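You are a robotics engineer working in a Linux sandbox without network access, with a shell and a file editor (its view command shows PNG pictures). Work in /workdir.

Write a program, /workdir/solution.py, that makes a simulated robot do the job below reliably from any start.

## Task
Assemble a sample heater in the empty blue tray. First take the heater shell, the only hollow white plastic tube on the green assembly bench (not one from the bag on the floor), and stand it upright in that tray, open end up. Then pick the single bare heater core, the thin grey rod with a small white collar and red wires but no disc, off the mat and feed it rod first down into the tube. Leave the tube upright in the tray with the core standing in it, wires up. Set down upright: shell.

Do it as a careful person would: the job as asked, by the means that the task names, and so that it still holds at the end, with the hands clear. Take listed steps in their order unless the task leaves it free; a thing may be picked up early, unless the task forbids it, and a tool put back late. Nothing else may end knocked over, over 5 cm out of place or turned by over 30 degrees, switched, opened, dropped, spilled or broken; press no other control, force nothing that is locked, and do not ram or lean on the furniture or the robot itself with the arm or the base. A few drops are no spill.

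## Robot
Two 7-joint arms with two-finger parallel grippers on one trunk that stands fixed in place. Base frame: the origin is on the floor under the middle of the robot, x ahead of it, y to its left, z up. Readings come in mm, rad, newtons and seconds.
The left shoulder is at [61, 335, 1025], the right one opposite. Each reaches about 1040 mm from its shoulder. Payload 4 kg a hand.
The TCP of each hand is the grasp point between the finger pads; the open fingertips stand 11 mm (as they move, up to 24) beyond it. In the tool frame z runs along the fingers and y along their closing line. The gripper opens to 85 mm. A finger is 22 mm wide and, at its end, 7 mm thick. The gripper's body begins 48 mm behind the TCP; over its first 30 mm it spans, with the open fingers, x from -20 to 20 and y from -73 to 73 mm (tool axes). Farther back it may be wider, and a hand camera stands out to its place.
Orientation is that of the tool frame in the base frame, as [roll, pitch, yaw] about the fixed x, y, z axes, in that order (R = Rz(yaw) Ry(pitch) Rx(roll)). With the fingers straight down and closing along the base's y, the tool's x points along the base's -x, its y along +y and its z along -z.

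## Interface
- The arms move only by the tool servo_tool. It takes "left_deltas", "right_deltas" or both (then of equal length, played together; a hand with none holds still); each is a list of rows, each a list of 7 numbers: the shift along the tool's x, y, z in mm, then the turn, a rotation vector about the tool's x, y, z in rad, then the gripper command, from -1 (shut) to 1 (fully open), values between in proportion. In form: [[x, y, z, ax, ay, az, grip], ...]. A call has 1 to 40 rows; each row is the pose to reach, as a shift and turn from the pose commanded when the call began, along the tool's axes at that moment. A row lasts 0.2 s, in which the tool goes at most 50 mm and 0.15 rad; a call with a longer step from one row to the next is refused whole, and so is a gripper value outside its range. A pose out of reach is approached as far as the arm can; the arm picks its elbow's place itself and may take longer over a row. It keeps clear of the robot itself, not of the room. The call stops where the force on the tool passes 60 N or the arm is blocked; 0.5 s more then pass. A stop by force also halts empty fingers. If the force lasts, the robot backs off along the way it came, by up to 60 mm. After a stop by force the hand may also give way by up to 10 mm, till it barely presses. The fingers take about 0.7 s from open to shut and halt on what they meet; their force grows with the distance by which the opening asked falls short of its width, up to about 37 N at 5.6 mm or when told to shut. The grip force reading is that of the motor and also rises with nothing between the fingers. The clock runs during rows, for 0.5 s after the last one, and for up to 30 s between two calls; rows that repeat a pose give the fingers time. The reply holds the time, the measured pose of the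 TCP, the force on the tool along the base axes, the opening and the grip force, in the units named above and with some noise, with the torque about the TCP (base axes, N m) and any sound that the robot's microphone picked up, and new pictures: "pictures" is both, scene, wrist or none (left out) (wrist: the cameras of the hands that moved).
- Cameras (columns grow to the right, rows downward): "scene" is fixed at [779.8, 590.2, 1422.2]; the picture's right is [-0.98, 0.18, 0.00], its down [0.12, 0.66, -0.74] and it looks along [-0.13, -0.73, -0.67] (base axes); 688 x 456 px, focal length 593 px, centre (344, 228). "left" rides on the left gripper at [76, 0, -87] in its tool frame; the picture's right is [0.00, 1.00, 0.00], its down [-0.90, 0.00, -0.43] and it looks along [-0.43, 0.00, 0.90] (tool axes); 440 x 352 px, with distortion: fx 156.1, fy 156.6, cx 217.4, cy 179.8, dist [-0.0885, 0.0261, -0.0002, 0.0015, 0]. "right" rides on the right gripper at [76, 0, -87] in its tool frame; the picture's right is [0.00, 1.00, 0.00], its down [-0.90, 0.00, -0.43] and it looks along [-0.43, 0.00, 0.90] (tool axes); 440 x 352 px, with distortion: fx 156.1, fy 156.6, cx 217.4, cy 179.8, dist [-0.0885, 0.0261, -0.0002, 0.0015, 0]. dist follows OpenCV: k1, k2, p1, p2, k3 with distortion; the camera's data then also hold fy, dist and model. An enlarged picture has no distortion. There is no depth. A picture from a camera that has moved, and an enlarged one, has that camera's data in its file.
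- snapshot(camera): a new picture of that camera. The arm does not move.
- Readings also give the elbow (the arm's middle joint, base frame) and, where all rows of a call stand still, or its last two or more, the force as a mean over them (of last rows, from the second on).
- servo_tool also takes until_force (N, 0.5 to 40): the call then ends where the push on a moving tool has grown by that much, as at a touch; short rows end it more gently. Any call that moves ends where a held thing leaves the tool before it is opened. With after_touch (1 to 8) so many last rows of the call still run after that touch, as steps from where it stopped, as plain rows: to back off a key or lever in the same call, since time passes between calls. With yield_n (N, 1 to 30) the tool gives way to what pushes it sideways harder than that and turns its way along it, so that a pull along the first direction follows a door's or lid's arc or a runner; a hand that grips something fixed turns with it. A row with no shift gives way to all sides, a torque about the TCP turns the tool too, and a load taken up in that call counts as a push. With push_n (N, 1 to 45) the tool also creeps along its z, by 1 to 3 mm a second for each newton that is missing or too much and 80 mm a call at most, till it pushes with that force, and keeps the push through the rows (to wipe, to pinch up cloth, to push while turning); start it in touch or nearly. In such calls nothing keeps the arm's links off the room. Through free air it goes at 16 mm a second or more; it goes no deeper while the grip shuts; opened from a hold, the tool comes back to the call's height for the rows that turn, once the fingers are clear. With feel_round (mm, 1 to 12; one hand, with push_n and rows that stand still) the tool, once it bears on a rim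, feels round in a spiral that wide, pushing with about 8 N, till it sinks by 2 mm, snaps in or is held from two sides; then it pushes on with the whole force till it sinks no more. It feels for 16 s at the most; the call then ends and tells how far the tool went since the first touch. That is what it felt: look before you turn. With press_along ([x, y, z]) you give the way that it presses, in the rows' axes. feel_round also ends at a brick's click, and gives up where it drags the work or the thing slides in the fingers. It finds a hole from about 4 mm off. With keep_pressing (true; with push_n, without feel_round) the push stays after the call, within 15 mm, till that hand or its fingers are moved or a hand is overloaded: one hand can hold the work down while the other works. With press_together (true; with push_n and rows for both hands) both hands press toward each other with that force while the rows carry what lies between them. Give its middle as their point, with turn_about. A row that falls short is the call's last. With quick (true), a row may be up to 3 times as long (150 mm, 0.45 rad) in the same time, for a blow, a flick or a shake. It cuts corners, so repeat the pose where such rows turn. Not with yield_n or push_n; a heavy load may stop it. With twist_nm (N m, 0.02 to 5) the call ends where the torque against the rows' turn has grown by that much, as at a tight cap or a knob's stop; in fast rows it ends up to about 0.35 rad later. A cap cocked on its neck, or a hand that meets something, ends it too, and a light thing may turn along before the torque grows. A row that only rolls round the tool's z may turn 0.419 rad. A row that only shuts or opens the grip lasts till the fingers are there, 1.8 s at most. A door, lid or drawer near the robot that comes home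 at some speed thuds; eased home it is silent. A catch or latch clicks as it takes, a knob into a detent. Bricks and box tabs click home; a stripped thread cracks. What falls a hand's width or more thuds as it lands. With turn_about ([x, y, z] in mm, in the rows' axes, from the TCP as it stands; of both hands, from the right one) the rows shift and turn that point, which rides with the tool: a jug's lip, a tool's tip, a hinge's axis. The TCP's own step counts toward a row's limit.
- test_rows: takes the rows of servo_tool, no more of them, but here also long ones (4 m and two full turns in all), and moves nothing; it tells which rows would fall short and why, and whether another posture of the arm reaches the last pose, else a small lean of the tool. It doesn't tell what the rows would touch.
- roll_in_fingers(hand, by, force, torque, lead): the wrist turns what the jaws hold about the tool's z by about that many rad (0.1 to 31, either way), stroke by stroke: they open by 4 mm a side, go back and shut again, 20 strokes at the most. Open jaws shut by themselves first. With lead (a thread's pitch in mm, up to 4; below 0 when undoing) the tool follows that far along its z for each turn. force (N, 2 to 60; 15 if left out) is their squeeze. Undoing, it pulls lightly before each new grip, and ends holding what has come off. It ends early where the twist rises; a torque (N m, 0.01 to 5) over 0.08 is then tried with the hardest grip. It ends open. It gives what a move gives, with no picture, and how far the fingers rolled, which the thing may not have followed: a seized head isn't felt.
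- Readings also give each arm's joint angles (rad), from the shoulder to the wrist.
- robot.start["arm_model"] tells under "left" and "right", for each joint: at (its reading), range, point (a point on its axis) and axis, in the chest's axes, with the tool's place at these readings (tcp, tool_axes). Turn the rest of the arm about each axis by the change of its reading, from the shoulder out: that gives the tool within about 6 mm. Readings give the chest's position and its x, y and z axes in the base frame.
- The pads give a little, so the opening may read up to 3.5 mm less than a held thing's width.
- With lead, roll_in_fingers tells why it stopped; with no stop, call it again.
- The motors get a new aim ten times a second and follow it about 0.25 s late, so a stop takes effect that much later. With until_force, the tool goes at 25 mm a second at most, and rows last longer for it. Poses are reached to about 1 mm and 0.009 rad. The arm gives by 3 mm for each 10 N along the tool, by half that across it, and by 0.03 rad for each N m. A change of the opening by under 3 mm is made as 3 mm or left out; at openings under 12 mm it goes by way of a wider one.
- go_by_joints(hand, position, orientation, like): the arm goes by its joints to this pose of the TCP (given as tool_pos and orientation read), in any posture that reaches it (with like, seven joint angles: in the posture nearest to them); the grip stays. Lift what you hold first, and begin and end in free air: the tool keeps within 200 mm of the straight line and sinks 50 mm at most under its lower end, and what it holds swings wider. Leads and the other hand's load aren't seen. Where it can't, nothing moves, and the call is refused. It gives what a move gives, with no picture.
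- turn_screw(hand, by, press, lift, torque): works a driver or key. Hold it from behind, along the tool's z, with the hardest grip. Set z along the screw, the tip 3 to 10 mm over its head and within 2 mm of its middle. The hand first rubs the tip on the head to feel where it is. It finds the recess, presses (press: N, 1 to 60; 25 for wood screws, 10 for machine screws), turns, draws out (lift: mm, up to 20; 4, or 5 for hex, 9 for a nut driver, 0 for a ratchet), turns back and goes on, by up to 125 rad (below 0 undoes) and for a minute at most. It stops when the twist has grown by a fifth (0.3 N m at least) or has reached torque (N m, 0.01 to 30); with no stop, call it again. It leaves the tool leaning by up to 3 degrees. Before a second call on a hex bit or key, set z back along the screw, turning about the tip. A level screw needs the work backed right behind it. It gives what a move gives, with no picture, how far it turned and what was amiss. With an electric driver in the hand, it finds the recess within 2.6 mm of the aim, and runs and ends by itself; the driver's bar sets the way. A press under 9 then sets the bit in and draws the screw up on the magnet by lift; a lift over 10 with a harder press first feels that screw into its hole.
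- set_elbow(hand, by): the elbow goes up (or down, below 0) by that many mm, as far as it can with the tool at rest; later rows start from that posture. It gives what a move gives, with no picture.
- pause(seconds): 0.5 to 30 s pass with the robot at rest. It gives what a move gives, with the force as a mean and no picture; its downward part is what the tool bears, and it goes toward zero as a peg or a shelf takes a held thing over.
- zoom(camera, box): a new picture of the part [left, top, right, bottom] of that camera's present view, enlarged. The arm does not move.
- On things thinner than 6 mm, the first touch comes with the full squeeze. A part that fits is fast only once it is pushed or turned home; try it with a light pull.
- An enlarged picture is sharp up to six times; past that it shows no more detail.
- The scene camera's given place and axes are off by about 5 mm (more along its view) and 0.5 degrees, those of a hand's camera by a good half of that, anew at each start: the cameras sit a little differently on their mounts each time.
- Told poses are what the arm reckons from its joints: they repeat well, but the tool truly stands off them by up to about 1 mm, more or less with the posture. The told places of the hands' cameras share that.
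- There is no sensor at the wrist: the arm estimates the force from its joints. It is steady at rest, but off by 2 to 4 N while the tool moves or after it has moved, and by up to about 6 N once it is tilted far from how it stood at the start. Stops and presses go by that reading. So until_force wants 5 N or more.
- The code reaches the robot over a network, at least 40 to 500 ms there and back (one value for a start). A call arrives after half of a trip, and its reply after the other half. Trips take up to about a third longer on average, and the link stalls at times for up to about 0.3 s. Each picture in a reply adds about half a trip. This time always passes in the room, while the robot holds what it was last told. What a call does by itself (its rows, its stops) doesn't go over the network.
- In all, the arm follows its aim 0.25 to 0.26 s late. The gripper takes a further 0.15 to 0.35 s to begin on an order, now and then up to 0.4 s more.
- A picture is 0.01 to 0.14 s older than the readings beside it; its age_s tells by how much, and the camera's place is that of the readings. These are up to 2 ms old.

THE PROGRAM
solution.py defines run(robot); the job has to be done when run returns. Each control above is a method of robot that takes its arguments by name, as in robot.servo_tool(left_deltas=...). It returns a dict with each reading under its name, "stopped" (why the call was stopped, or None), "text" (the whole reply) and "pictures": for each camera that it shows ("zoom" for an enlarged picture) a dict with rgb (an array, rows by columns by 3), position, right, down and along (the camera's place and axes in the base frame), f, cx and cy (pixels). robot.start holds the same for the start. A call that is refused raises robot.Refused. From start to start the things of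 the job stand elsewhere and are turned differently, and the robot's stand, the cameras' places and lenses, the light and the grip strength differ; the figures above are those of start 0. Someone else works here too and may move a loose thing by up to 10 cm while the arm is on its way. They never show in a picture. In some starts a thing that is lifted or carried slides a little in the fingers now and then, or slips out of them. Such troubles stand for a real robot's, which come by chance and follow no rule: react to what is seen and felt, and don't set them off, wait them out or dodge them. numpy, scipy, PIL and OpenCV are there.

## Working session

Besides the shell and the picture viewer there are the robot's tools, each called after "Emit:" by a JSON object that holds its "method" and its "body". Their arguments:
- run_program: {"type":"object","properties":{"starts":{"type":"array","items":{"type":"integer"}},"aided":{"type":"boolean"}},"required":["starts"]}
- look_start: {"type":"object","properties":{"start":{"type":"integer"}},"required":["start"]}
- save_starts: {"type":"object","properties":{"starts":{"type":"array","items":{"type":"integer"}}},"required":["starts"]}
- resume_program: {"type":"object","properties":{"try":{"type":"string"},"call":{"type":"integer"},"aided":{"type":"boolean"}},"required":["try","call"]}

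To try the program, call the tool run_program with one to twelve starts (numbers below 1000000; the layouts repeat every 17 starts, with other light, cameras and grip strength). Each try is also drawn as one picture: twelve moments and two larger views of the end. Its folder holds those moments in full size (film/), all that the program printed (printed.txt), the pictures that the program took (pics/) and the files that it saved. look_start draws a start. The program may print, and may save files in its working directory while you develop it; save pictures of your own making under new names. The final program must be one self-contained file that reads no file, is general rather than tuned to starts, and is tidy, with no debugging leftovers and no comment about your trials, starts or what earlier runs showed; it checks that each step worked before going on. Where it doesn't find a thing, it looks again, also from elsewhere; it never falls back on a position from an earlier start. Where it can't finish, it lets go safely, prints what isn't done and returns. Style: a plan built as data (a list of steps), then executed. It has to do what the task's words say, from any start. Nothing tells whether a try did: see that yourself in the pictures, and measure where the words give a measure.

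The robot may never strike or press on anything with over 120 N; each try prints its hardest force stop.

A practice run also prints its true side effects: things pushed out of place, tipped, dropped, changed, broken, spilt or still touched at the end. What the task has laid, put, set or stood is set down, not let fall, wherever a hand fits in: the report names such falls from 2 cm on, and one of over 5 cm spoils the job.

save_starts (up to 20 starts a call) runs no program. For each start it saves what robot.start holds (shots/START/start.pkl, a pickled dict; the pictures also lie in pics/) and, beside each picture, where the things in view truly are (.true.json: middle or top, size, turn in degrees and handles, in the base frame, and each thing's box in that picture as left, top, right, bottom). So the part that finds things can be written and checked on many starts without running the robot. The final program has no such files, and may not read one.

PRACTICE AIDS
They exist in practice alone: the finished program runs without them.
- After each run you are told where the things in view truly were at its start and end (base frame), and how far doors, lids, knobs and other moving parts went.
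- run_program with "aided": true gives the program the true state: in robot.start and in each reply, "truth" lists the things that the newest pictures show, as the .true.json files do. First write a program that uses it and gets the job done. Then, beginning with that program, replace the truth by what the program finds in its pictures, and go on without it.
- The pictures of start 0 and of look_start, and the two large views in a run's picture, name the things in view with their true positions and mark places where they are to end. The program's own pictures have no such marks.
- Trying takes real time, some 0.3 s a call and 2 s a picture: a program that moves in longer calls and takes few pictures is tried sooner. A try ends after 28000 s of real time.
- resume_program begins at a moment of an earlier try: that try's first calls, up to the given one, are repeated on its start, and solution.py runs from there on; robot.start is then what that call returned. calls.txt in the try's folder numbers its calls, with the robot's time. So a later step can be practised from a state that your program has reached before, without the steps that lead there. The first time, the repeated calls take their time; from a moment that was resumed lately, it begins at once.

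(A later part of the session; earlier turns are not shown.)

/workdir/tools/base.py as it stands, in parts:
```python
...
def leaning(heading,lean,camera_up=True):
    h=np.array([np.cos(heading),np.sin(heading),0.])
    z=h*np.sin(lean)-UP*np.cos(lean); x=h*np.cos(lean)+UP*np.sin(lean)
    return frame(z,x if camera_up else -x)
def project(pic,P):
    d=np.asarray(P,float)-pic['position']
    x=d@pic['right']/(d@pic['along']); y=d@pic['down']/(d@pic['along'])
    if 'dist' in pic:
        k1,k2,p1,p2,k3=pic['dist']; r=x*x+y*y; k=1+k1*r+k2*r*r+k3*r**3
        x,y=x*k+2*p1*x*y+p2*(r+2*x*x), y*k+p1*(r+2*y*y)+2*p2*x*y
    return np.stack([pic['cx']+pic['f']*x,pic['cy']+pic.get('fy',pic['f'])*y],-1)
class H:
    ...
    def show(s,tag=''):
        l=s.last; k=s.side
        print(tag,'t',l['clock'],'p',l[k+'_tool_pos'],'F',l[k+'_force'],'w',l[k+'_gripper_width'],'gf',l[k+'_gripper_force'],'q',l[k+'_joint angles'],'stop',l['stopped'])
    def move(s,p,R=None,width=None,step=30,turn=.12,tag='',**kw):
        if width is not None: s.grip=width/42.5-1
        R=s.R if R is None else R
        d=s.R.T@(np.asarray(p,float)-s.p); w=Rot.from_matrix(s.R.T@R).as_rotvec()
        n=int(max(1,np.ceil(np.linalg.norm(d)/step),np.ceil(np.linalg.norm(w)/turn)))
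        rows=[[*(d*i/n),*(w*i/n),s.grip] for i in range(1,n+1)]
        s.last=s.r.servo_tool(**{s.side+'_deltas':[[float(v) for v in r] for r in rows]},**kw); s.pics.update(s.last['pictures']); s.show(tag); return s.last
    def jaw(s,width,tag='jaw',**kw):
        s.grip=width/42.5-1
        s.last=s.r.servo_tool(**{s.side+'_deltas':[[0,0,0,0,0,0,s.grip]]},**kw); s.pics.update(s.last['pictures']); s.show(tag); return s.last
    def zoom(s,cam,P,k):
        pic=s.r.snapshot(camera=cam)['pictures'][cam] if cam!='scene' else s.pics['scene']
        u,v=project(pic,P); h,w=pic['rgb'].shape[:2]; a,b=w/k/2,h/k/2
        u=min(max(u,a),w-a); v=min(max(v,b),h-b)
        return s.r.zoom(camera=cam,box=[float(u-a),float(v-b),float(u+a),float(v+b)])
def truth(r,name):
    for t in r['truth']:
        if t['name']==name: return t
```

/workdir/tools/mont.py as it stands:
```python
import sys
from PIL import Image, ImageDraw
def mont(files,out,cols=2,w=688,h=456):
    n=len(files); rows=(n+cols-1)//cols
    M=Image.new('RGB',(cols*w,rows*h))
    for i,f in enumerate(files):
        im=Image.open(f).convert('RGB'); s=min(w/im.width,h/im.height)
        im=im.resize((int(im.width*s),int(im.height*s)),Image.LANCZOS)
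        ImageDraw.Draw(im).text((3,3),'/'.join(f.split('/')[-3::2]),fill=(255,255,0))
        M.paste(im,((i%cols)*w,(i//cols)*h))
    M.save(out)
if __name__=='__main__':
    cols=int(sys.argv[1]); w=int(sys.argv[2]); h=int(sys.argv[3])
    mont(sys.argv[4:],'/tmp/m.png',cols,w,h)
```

View /tmp/m.png

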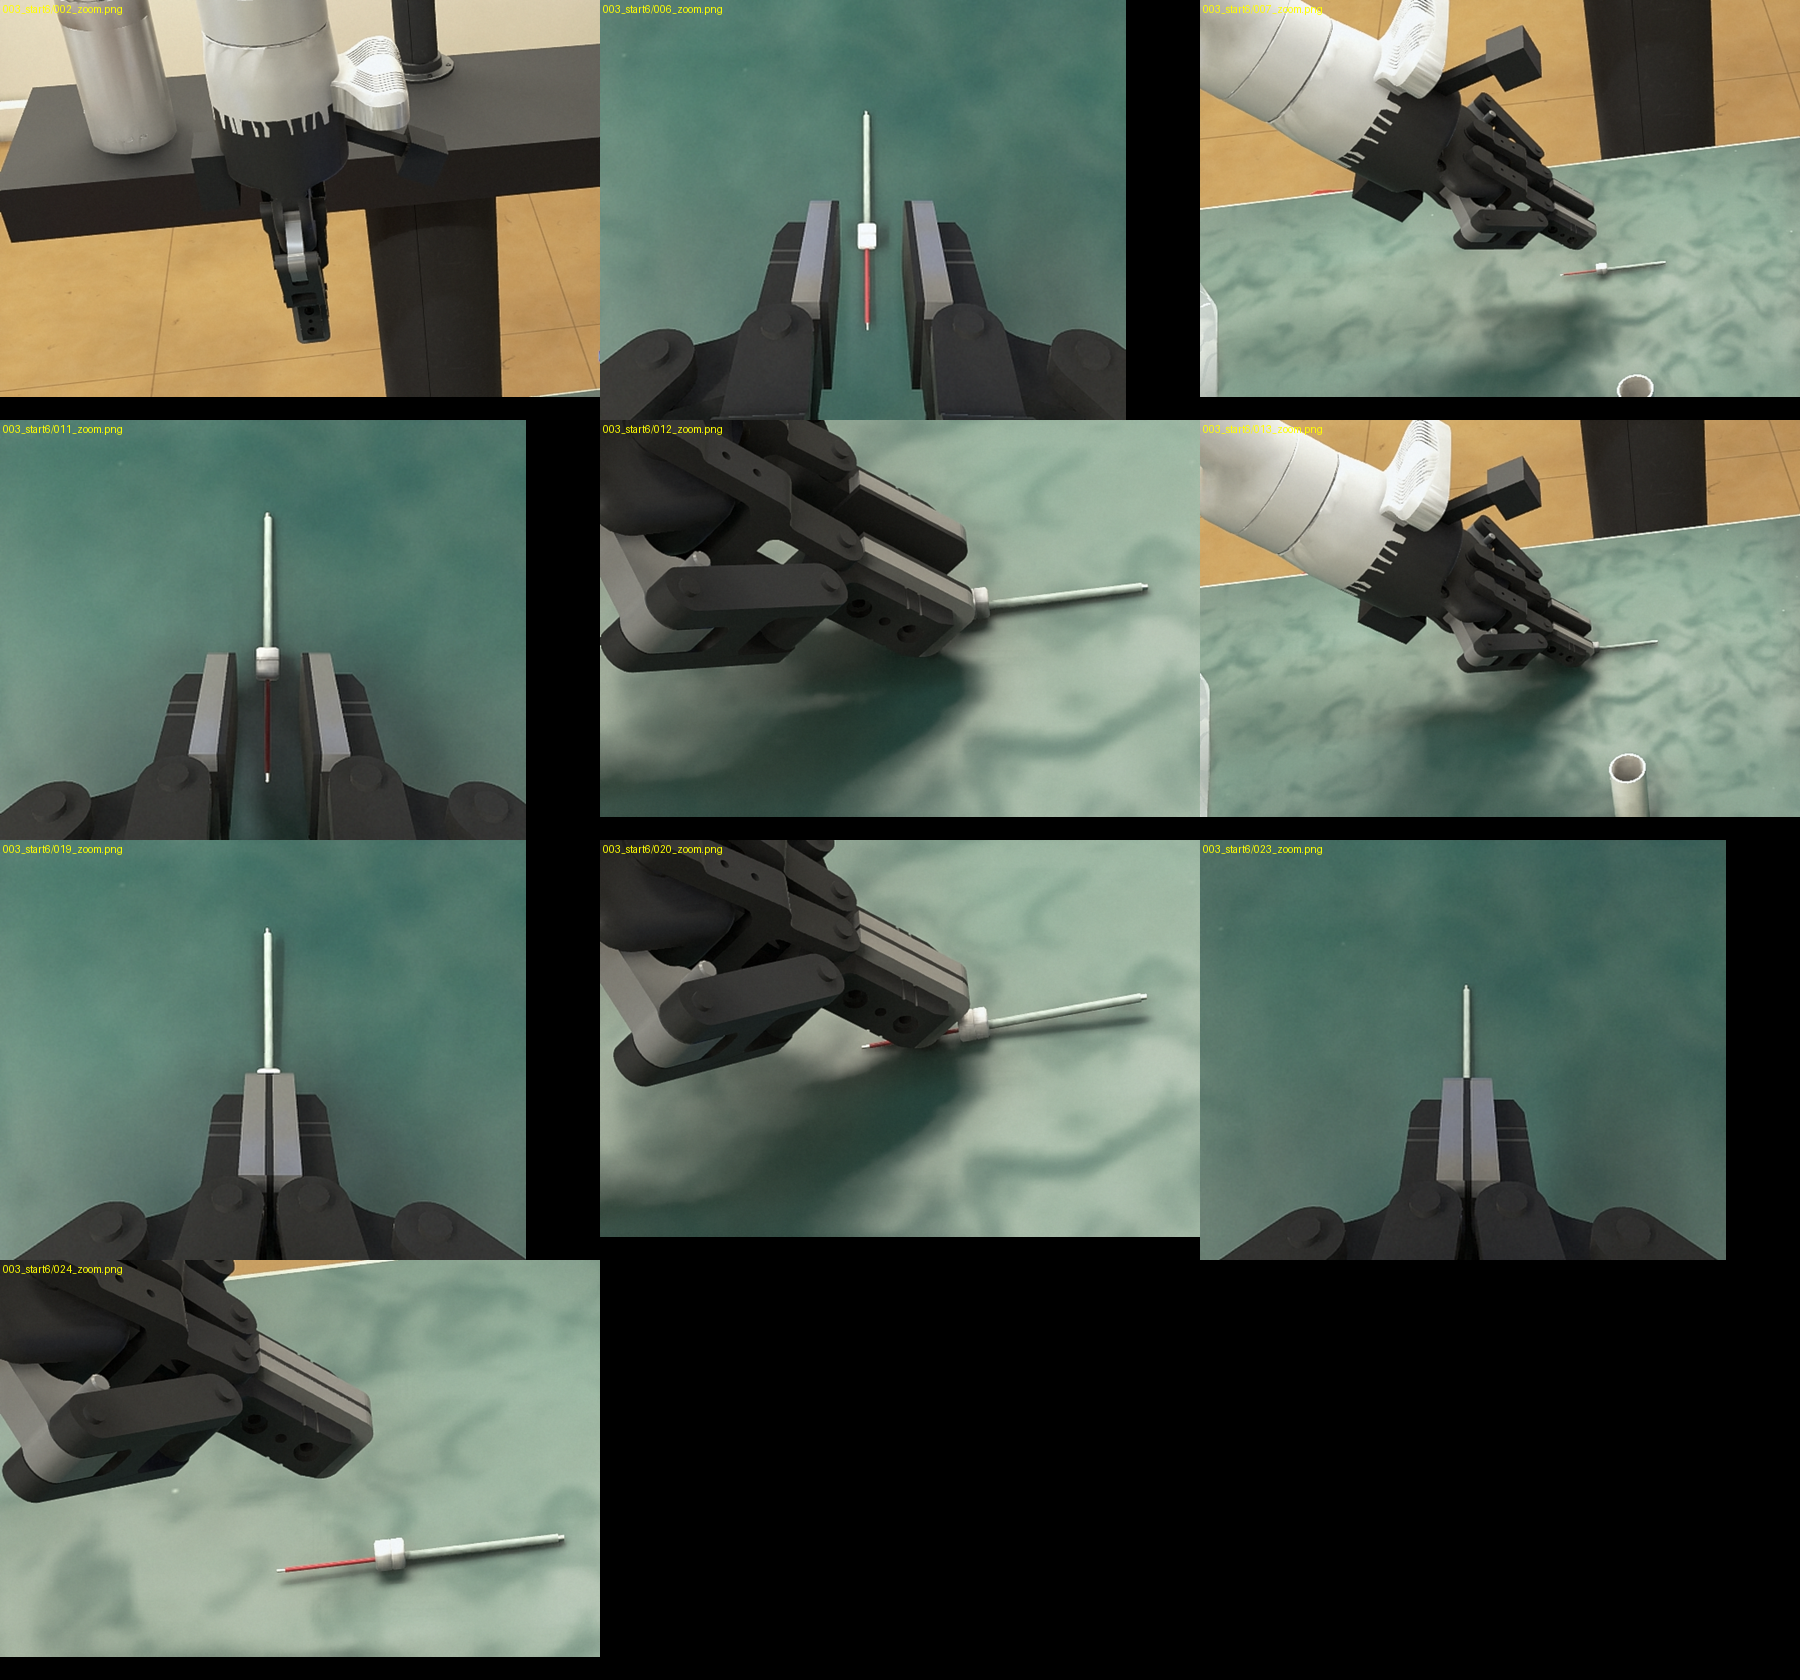

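```bash
cd /workdir; cat tools/base.py > solution.py; cat >> solution.py <<'EOF'
def core(h):
    r=h.r.snapshot(camera='scene'); t=truth(r,'wired heater core'); print('   core',t); return t
def run(robot):
    h=H(robot)
    c=np.array(truth(robot.start,'wired heater core')['centre'])
    h.move([650,-130,900],leaning(np.pi/2,0),width=16,tag='side')
    for a in (0,45,60):
        R=leaning(np.pi/2,np.radians(a)); ar=np.radians(a)
        corner=R@np.array([-11,0,24.])
        g=np.array([760,-130,750.])-corner
        print('tilt',a,'nominal',g[2])
        h.move(g+[0,0,40],R,tag='hover'); h.move(g+[0,0,4],R,tag='low')
        for dz in (3,2,1,0,-1,-2,-3):
            h.move(g+[0,0,dz],R,tag=f'dz{dz}')
            if h.last['right_force'][2]>8: break
        h.zoom('scene',g+corner,6)
        h.move(g+[0,0,40],R,tag='hover')
    for a,along,dz in ((60,-9,0.5),(45,-8,0.5),(45,-24,-.5),(60,-22,-.5)):
        R=leaning(np.pi/2,np.radians(a))
        t=core(h); c=np.array(t['centre'])
        corner=R@np.array([-11,0,24.])
        g=np.array([c[0],c[1]+along,750.+dz])-corner
        print('grasp',a,along,dz)
        h.move(g+[0,0,30],R,tag='hover',width=16); h.move(g+[0,0,4],R,tag='low'); h.move(g,R,tag='at')
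        h.jaw(0)
        h.zoom('scene',c,6)
        h.move(h.p+[0,0,15],R,tag='lift')
        h.zoom('right',c+[0,0,15],3)
        h.zoom('scene',c+[0,0,10],6); core(h)
        h.move(g,R,tag='down'); h.jaw(16); h.move(g+[0,0,30],R,tag='hover')
EOF
```

```text
(no output)
```

Emit:
{"method": "run_program", "body": {"starts": [6], "aided": true}}

```text
start 6: the program ran to its end; ended at 68 s after 90 calls; force stops 0; side effects: none; picture: runs/004_start6/film.png
truly, at the start (base frame, mm): plastic shell middle [864.0, -84.0, 775.0], turned 156.0 degrees; spare tray middle [732.0, 168.0, 768.0], turned -100.0 degrees; wired heater core middle [720.0, -88.0, 753.0], turned 0.0 degrees; first shell bore top [864.0, -84.0, 752.0], turned 156.0 degrees
truly, at the end (base frame, mm): plastic shell middle [864.0, -84.0, 775.0], turned 156.0 degrees; spare tray middle [732.0, 168.0, 768.0], turned -100.0 degrees; wired heater core middle [719.0, -89.0, 753.0], turned 6.0 degrees; first shell bore top [864.0, -84.0, 752.0], turned 156.0 degrees; sleeve tub lid middle [1000.0, 49.0, 798.0], turned -90.0 degrees; sleeve tub middle [1000.0, 49.0, 775.0], turned -90.0 degrees; crumpled empty polythene bag middle [739.0, -527.0, 768.0]
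.745] stop None
low t 52.0 p [721.7, -123.1, 779.0] F [-0.3, 3.4, -2.3] w 15.9 gf 0.1 q [-0.208, 1.293, -0.534, 0.895, -0.318, 1.051, 1.778] stop None
at t 52.8 p [720.9, -123.3, 774.9] F [1.0, 3.1, -0.8] w 15.9 gf 0.0 q [-0.209, 1.297, -0.534, 0.902, -0.318, 1.042, 1.782] stop None
jaw t 53.9 p [720.8, -123.7, 774.6] F [0.8, 3.3, 0.1] w 1.2 gf 25.8 q [-0.209, 1.3, -0.534, 0.895, -0.318, 1.049, 1.78] stop None
lift t 54.8 p [720.4, -123.5, 788.1] F [1.2, 2.3, -2.6] w 1.2 gf 25.3 q [-0.209, 1.278, -0.534, 0.899, -0.318, 1.063, 1.763] stop None
   core {'name': 'wired heater core', 'centre': [720.0, -89.0, 767.0], 'size': [6.0, 6.0, 74.0], 'yaw': 2.0, 'tilt': 89, 'foot_top_z': [763.0, 770.0]}
down t 56.0 p [721.6, -123.6, 774.8] F [0.5, 2.5, -2.7] w 1.2 gf 25.5 q [-0.208, 1.299, -0.534, 0.897, -0.314, 1.045, 1.78] stop None
jaw t 57.1 p [721.4, -123.2, 775.1] F [1.1, 2.7, -3.1] w 15.9 gf 0.1 q [-0.208, 1.297, -0.534, 0.899, -0.314, 1.044, 1.778] stop None
hover t 58.0 p [721.7, -122.8, 803.9] F [-0.1, 2.9, -3.5] w 15.9 gf 0.0 q [-0.208, 1.255, -0.538, 0.895, -0.316, 1.08, 1.745] stop None
   core {'name': 'wired heater core', 'centre': [721.0, -89.0, 753.0], 'size': [6.0, 6.0, 74.0], 'yaw': 1.0, 'tilt': 89, 'foot_top_z': [749.0, 757.0]}
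grasp 60 -22 -0.5
hover t 60.1 p [719.7, -126.0, 800.5] F [0.0, 2.7, -2.8] w 15.9 gf 0.1 q [-0.323, 1.4, -0.675, 0.867, -0.412, 1.127, 1.911] stop None
low t 61.6 p [721.2, -126.4, 775.8] F [-0.3, 1.8, -2.7] w 15.9 gf 0.0 q [-0.316, 1.445, -0.672, 0.836, -0.407, 1.126, 1.934] stop None
at t 62.5 p [721.8, -127.0, 771.7] F [0.0, 1.1, -0.7] w 15.9 gf 0.0 q [-0.314, 1.454, -0.672, 0.831, -0.405, 1.126, 1.937] stop None
jaw t 63.7 p [721.9, -126.9, 771.5] F [0.4, 1.8, -0.1] w 1.2 gf 25.4 q [-0.316, 1.456, -0.672, 0.829, -0.405, 1.127, 1.939] stop None
lift t 64.7 p [721.3, -126.7, 785.3] F [0.7, 2.6, -4.5] w 1.2 gf 26.5 q [-0.314, 1.433, -0.674, 0.833, -0.405, 1.143, 1.925] stop None
   core {'name': 'wired heater core', 'centre': [719.0, -90.0, 768.0], 'size': [6.0, 6.0, 74.0], 'yaw': 6.0, 'tilt': 89, 'foot_top_z': [764.0, 771.0]}
down t 66.0 p [720.9, -126.0, 771.5] F [-0.4, 3.2, -3.0] w 1.2 gf 25.7 q [-0.318, 1.452, -0.674, 0.841, -0.405, 1.117, 1.941] stop None
jaw t 67.2 p [720.9, -126.3, 771.7] F [-0.4, 2.9, -3.0] w 15.9 gf 0.0 q [-0.318, 1.452, -0.674, 0.841, -0.405, 1.117, 1.941] stop None
hover t 68.0 p [721.7, -126.5, 800.6] F [0.6, 3.9, -3.1] w 15.9 gf 0.1 q [-0.318, 1.401, -0.675, 0.85, -0.403, 1.14, 1.901] stop None
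```

```bash
cd /workdir; r=runs/004_start6; sed 's/ q \[[^]]*\]//' $r/printed.txt; python3 tools/mont.py 3 500 340 $r/pics/*zoom.png
```

```text
side t 3.4 p [649.5, -130.0, 900.0] F [-0.8, 2.5, -0.3] w 15.6 gf 0.0 stop None
tilt 0 nominal 774.0
hover t 5.4 p [759.4, -120.0, 813.6] F [0.0, 1.7, 0.7] w 15.6 gf 0.1 stop None
low t 6.5 p [760.0, -118.3, 777.8] F [0.1, 0.4, 0.8] w 15.6 gf 0.1 stop None
dz3 t 7.4 p [760.8, -119.2, 777.0] F [-0.3, 1.3, -1.1] w 15.6 gf 0.1 stop None
dz2 t 8.2 p [759.5, -119.1, 775.9] F [0.6, 0.5, -1.0] w 15.6 gf 0.0 stop None
dz1 t 8.9 p [760.8, -118.9, 775.6] F [0.4, 0.4, -0.5] w 15.6 gf 0.0 stop None
dz0 t 9.7 p [760.0, -118.7, 774.7] F [-0.8, 1.1, -1.0] w 15.6 gf 0.0 stop None
dz-1 t 10.5 p [759.8, -118.7, 774.2] F [0.1, 2.5, 1.4] w 15.6 gf 0.1 stop None
dz-2 t 11.4 p [760.6, -119.5, 774.3] F [-3.7, 0.0, 4.9] w 15.6 gf 0.8 stop None
dz-3 t 12.1 p [760.4, -119.5, 774.3] F [-1.9, 0.3, 7.5] w 15.3 gf 0.0 stop None
hover t 13.3 p [758.7, -118.7, 806.5] F [-0.5, 0.7, -0.4] w 15.6 gf 0.1 stop None
tilt 45 nominal 774.7487373415291
hover t 15.5 p [760.5, -138.5, 815.2] F [-0.5, 2.7, -2.7] w 15.6 gf 0.1 stop None
low t 16.4 p [760.2, -139.6, 778.6] F [0.6, 3.3, -1.5] w 15.6 gf 0.1 stop None
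dz3 t 17.2 p [759.4, -139.7, 777.5] F [0.5, 3.2, -1.6] w 15.6 gf 0.0 stop None
dz2 t 18.0 p [760.4, -138.8, 776.4] F [0.7, 3.1, -2.0] w 15.6 gf 0.1 stop None
dz1 t 19.5 p [760.3, -139.3, 775.9] F [-0.1, 3.5, -1.8] w 15.6 gf 0.1 stop None
dz0 t 20.3 p [759.6, -139.3, 775.3] F [0.0, 3.2, -0.7] w 15.6 gf 0.0 stop None
dz-1 t 21.0 p [760.1, -139.3, 775.1] F [-0.6, 2.5, 1.6] w 15.9 gf 0.9 stop None
dz-2 t 21.8 p [760.4, -139.1, 775.2] F [-3.1, 1.8, 6.4] w 15.6 gf 0.8 stop None
dz-3 t 22.6 p [760.4, -139.2, 775.1] F [-2.6, 3.2, 9.6] w 15.9 gf 1.3 stop None
hover t 23.8 p [759.3, -138.5, 806.7] F [-0.6, 2.9, -3.1] w 15.6 gf 0.0 stop None
tilt 60 nominal 771.5262794416288
hover t 25.7 p [759.8, -144.6, 812.4] F [0.8, 3.9, -1.8] w 15.6 gf 0.2 stop None
low t 26.7 p [759.8, -145.0, 775.2] F [0.8, 3.1, -2.4] w 15.6 gf 0.1 stop None
dz3 t 28.3 p [759.9, -145.5, 774.5] F [0.3, 3.5, -3.3] w 15.6 gf 0.0 stop None
dz2 t 29.1 p [759.6, -145.4, 772.9] F [0.3, 2.5, -2.7] w 15.6 gf 0.1 stop None
dz1 t 29.9 p [760.1, -145.3, 773.1] F [1.0, 2.7, -2.5] w 15.6 gf 0.0 stop None
dz0 t 30.6 p [760.5, -146.0, 771.9] F [0.7, 2.2, -2.2] w 15.6 gf 0.1 stop None
dz-1 t 31.4 p [759.9, -145.2, 771.6] F [2.6, 2.5, -0.7] w 15.3 gf 0.1 stop None
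dz-2 t 32.1 p [760.1, -145.2, 771.5] F [0.7, 1.9, 2.0] w 15.6 gf 0.5 stop None
dz-3 t 32.9 p [760.2, -145.2, 771.5] F [-0.8, 1.6, 5.4] w 15.9 gf 1.3 stop None
hover t 34.0 p [760.0, -144.9, 805.5] F [1.5, 3.3, -3.0] w 15.6 gf 0.1 stop None
   core {'name': 'wired heater core', 'centre': [720.0, -88.0, 753.0], 'size': [6.0, 6.0, 74.0], 'yaw': 0.0, 'tilt': 89, 'foot_top_z': [749.0, 757.0]}
grasp 60 -9 0.5
hover t 35.2 p [719.6, -112.4, 802.3] F [2.1, 3.3, -3.6] w 15.6 gf 0.0 stop None
low t 36.1 p [720.4, -112.7, 776.1] F [-0.2, 2.9, -2.7] w 15.6 gf 0.1 stop None
at t 36.9 p [719.9, -112.4, 771.6] F [0.0, 3.1, -2.2] w 15.6 gf 0.1 stop None
jaw t 38.2 p [720.0, -111.6, 771.7] F [0.5, 2.8, -1.9] w 5.7 gf 32.1 stop None
lift t 39.1 p [719.9, -111.6, 786.2] F [-0.2, 4.1, -3.2] w 5.7 gf 32.3 stop None
   core {'name': 'wired heater core', 'centre': [720.0, -89.0, 768.0], 'size': [6.0, 6.0, 74.0], 'yaw': 0.0, 'tilt': 89, 'foot_top_z': [765.0, 772.0]}
down t 40.2 p [719.8, -112.7, 772.4] F [0.9, 5.2, -3.1] w 5.7 gf 32.4 stop None
jaw t 41.4 p [720.0, -112.7, 772.5] F [0.8, 5.7, -2.9] w 15.9 gf 0.0 stop None
hover t 42.2 p [720.2, -112.4, 802.3] F [1.7, 3.6, -4.0] w 15.9 gf 0.1 stop None
   core {'name': 'wired heater core', 'centre': [720.0, -90.0, 753.0], 'size': [6.0, 6.0, 74.0], 'yaw': 0.0, 'tilt': 89, 'foot_top_z': [749.0, 757.0]}
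grasp 45 -8 0.5
hover t 43.4 p [720.3, -108.1, 805.0] F [0.4, 2.9, -2.4] w 15.9 gf 0.0 stop None
low t 44.3 p [719.7, -106.3, 779.7] F [0.3, 3.1, -2.4] w 15.9 gf 0.2 stop None
at t 45.1 p [720.3, -107.3, 774.9] F [-0.4, 2.6, -2.2] w 15.9 gf 0.0 stop None
jaw t 46.3 p [720.2, -107.2, 775.0] F [0.1, 2.9, -2.5] w 5.7 gf 32.5 stop None
lift t 47.2 p [719.5, -107.1, 789.3] F [-0.5, 2.6, -3.9] w 5.7 gf 32.4 stop None
   core {'name': 'wired heater core', 'centre': [720.0, -90.0, 768.0], 'size': [6.0, 6.0, 74.0], 'yaw': 0.0, 'tilt': 89, 'foot_top_z': [764.0, 772.0]}
down t 48.3 p [720.6, -107.6, 775.5] F [0.1, 3.4, -3.3] w 5.7 gf 32.0 stop None
jaw t 49.5 p [720.4, -107.3, 775.4] F [0.2, 3.3, -3.3] w 15.9 gf 0.1 stop None
hover t 50.2 p [720.1, -107.3, 805.4] F [1.9, 2.0, -3.2] w 15.9 gf 0.1 stop None
   core {'name': 'wired heater core', 'centre': [721.0, -90.0, 753.0], 'size': [6.0, 6.0, 74.0], 'yaw': -1.0, 'tilt': 89, 'foot_top_z': [749.0, 757.0]}
grasp 45 -24 -0.5
hover t 51.2 p [720.8, -122.8, 804.4] F [0.6, 2.2, -2.9] w 15.9 gf 0.1 stop None
low t 52.0 p [721.7, -123.1, 779.0] F [-0.3, 3.4, -2.3] w 15.9 gf 0.1 stop None
at t 52.8 p [720.9, -123.3, 774.9] F [1.0, 3.1, -0.8] w 15.9 gf 0.0 stop None
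jaw t 53.9 p [720.8, -123.7, 774.6] F [0.8, 3.3, 0.1] w 1.2 gf 25.8 stop None
lift t 54.8 p [720.4, -123.5, 788.1] F [1.2, 2.3, -2.6] w 1.2 gf 25.3 stop None
   core {'name': 'wired heater core', 'centre': [720.0, -89.0, 767.0], 'size': [6.0, 6.0, 74.0], 'yaw': 2.0, 'tilt': 89, 'foot_top_z': [763.0, 770.0]}
down t 56.0 p [721.6, -123.6, 774.8] F [0.5, 2.5, -2.7] w 1.2 gf 25.5 stop None
jaw t 57.1 p [721.4, -123.2, 775.1] F [1.1, 2.7, -3.1] w 15.9 gf 0.1 stop None
hover t 58.0 p [721.7, -122.8, 803.9] F [-0.1, 2.9, -3.5] w 15.9 gf 0.0 stop None
   core {'name': 'wired heater core', 'centre': [721.0, -89.0, 753.0], 'size': [6.0, 6.0, 74.0], 'yaw': 1.0, 'tilt': 89, 'foot_top_z': [749.0, 757.0]}
grasp 60 -22 -0.5
hover t 60.1 p [719.7, -126.0, 800.5] F [0.0, 2.7, -2.8] w 15.9 gf 0.1 stop None
low t 61.6 p [721.2, -126.4, 775.8] F [-0.3, 1.8, -2.7] w 15.9 gf 0.0 stop None
at t 62.5 p [721.8, -127.0, 771.7] F [0.0, 1.1, -0.7] w 15.9 gf 0.0 stop None
jaw t 63.7 p [721.9, -126.9, 771.5] F [0.4, 1.8, -0.1] w 1.2 gf 25.4 stop None
lift t 64.7 p [721.3, -126.7, 785.3] F [0.7, 2.6, -4.5] w 1.2 gf 26.5 stop None
   core {'name': 'wired heater core', 'centre': [719.0, -90.0, 768.0], 'size': [6.0, 6.0, 74.0], 'yaw': 6.0, 'tilt': 89, 'foot_top_z': [764.0, 771.0]}
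down t 66.0 p [720.9, -126.0, 771.5] F [-0.4, 3.2, -3.0] w 1.2 gf 25.7 stop None
jaw t 67.2 p [720.9, -126.3, 771.7] F [-0.4, 2.9, -3.0] w 15.9 gf 0.0 stop None
hover t 68.0 p [721.7, -126.5, 800.6] F [0.6, 3.9, -3.1] w 15.9 gf 0.1 stop None
```

View /tmp/m.png

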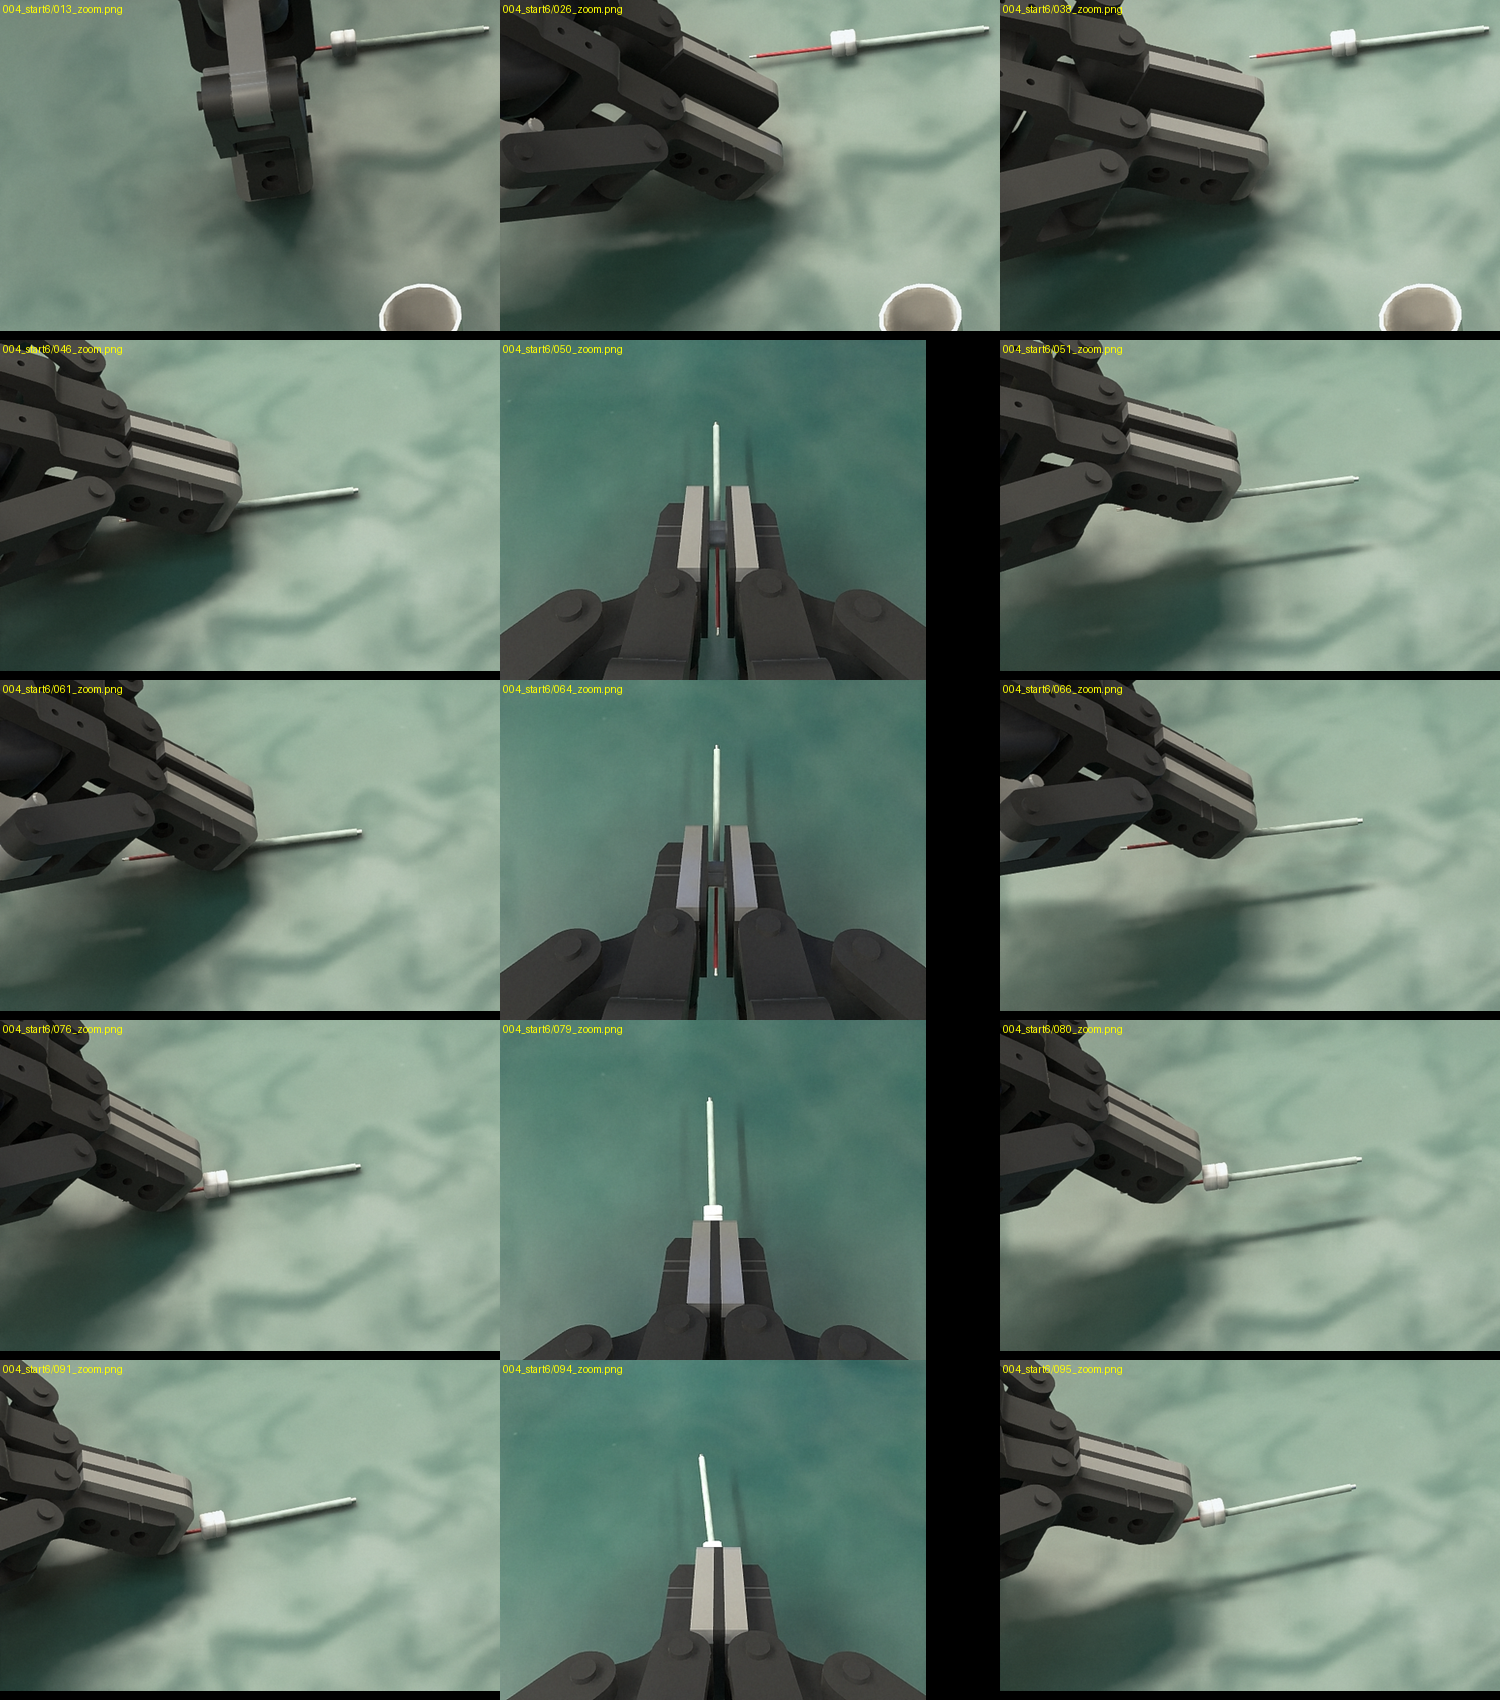

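```bash
cd /workdir; cat > tools/meas.py <<'EOF'
import json,sys,numpy as np,cv2
sys.path.insert(0,'tools')
from base import *
def load(path):
    p=json.load(open(path+'.json')); p={k:(np.array(v) if isinstance(v,list) else v) for k,v in p.items()}
    p['rgb']=cv2.imread(path+'.png')[...,::-1].copy(); return p
if __name__=='__main__':
    ims=[]
    for name,p,R in (('runs/003_start6/pics/002_zoom',np.array([650.2,-130,899.9]),leaning(np.pi/2,0)),('runs/003_start6/pics/013_zoom',np.array([720.2,-118.6,775]),leaning(np.pi/2,np.pi/4))):
        pic=load(name)
        # side view rectified on the plane y_tool = const
        for yt in (-17,):
            X,Z=np.meshgrid(np.arange(-120,120,.4),np.arange(-220,40,.4))
            P=p+np.stack([X,X*0+yt*np.sign(-R[0,1]),Z],-1)@R.T
            uv=project(pic,P).astype(np.float32)
            im=cv2.remap(pic['rgb'],uv[...,0],uv[...,1],cv2.INTER_LINEAR); im=(255*(im/255.)**.5).astype(np.uint8)
            for x in range(-120,120,20): cv2.line(im,(int((x+120)/.4),0),(int((x+120)/.4),650),(255,255,0),1); cv2.putText(im,str(x),(int((x+120)/.4),10),0,.4,(255,0,0))
            for z in range(-220,40,20): cv2.line(im,(0,int((z+220)/.4)),(600,int((z+220)/.4)),(255,255,0),1); cv2.putText(im,str(z),(0,int((z+220)/.4)),0,.4,(255,0,0))
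            ims.append(im)
    cv2.imwrite('/tmp/m.png',np.hstack(ims)[...,::-1])
EOF
python3 tools/meas.py
cat tools/base.py > solution.py; cat >> solution.py <<'EOF'
def ori(az,tilt):
    return leaning(az,tilt)
def sweep(h,p,az0,az1,t0,t1,tag='',**kw):
    p0=h.p; R0=h.R; p=np.asarray(p,float)
    n=int(max(1,np.ceil(np.linalg.norm(p-p0)/30),np.ceil(np.hypot(az1-az0,t1-t0)/.12)))
    rows=[]
    for i in range(1,n+1):
        s=i/n; R=ori(az0+(az1-az0)*s,t0+(t1-t0)*s)
        rows.append([float(v) for v in (*(R0.T@(p-p0)*s),*Rot.from_matrix(R0.T@R).as_rotvec(),h.grip)])
    h.last=h.r.servo_tool(right_deltas=rows,**kw); h.show(tag)
def see(h,tag=''):
    r=h.r.snapshot(camera='scene')
    T={k:truth(r,n) for k,n in (('shell','plastic shell'),('core','wired heater core'),('tray','spare tray'))}
    print('   SEE',tag,{k:(v['centre'],v['yaw'],v['tilt']) if v else None for k,v in T.items()})
    return T
def run(robot):
    h=H(robot); T=see(h,'start'); SH=np.array([58,-335,1025.])
    s=np.array(T['shell']['centre'])
    az=np.arctan2(*(s-SH)[1::-1]); lean=np.radians(52); R=ori(az,lean)
    h.grip=50/42.5-1
    g=s+[0,0,12]-10*R[:,2]
    sweep(h,g-70*R[:,2]+[0,0,20],np.pi,az,0,lean,'pre')
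    for i in range(3):
        T=see(h,'pre'); s2=np.array(T['shell']['centre'])
        if np.linalg.norm(s2-s)<3 and i: break
        s=s2; az=np.arctan2(*(s-SH)[1::-1]); R=ori(az,lean); g=s+[0,0,12]-10*R[:,2]
        h.move(g-50*R[:,2],R,tag='pre2')
    h.zoom('right',s,3)
    h.move(g,R,tag='at',step=20); see(h,'at'); h.zoom('right',s,3)
    h.jaw(18); see(h,'held'); h.zoom('right',s,3)
    h.move(g+[0,0,55],R,tag='lift',step=20); T=see(h,'lifted'); h.zoom('right',s+[0,0,55],3)
    t=np.array(T['tray']['centre']); az=np.arctan2(*(t-SH)[1::-1]); R=ori(az,lean)
    g=np.array([t[0],t[1],750+43.])-10*R[:,2]
    h.move(g+[0,0,50],R,tag='carry'); T=see(h,'carried'); h.zoom('right',np.array([t[0],t[1],830]),3)
    t=np.array(T['tray']['centre']); g=np.array([t[0],t[1],750+43.])-10*R[:,2]
    h.move(g+[0,0,50],R,tag='carry2')
    h.move(g+[0,0,10],R,tag='lower',step=20)
    h.move(g+[0,0,-10],R,tag='touch',step=2,until_force=6); see(h,'touch')
    h.jaw(50); see(h,'released')
    h.move(h.p-60*R[:,2],R,tag='back',step=20); T=see(h,'back'); h.zoom('right',np.array(T['shell']['centre']),3); h.zoom('scene',np.array(T['shell']['centre']),6)
    h.move(h.p+[0,0,30],R,tag='up')
    a=np.radians(55); R=ori(np.pi/2,a); corner=R@np.array([-11,0,24.3])
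    c=np.array(T['core']['centre'])
    h.move(np.array([c[0],c[1]-9,830])-corner,R,tag='over',width=24)
    for i in range(3):
        T=see(h,'over'); c2=np.array(T['core']['centre'])
        if np.linalg.norm(c2-c)<3 and i: break
        c=c2; g=np.array([c[0],c[1]-9,750.5])-corner
        h.move(g+[0,0,30],R,tag='hover')
    h.zoom('right',c,3)
    h.move(g+[0,0,5],R,tag='low',step=20); h.move(g,R,tag='at'); see(h,'at'); h.jaw(0)
    h.move(g+[0,0,110],R,tag='lift',step=25); T=see(h,'lifted');  h.zoom('right',h.p+corner,3)
    s=np.array(T['shell']['centre']); az=np.arctan2(*(s-SH)[1::-1])-.15+np.pi; R=ori(az,a-np.pi/2)
    grip=np.array([-11,0,24.3])+3.2*np.array([np.sin(a),0,-np.cos(a)])
    top=np.array([s[0],s[1],s[2]+25])
    sweep(h,top+[0,0,46+20]-R@grip,np.pi/2,az,a,a-np.pi/2,'carry')
    T=see(h,'carried'); s=np.array(T['shell']['centre']); top=np.array([s[0],s[1],s[2]+25])
    h.move(top+[0,0,46+10]-R@grip,R,tag='above'); see(h,'above'); h.zoom('right',top+[0,0,20],2.5); h.zoom('scene',top+[0,0,20],6)
    h.move(top+[0,0,12]-R@grip,R,tag='in',step=8); see(h,'in'); h.zoom('right',top,2.5); h.zoom('scene',top,6)
    h.jaw(20); see(h,'released')
    h.jaw(50)
    h.move(h.p-60*R[:,2]+[0,0,20],R,tag='back',step=15); see(h,'end'); h.zoom('right',top,3); h.zoom('scene',top,6)
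EOF
```

```text
(no output)
```

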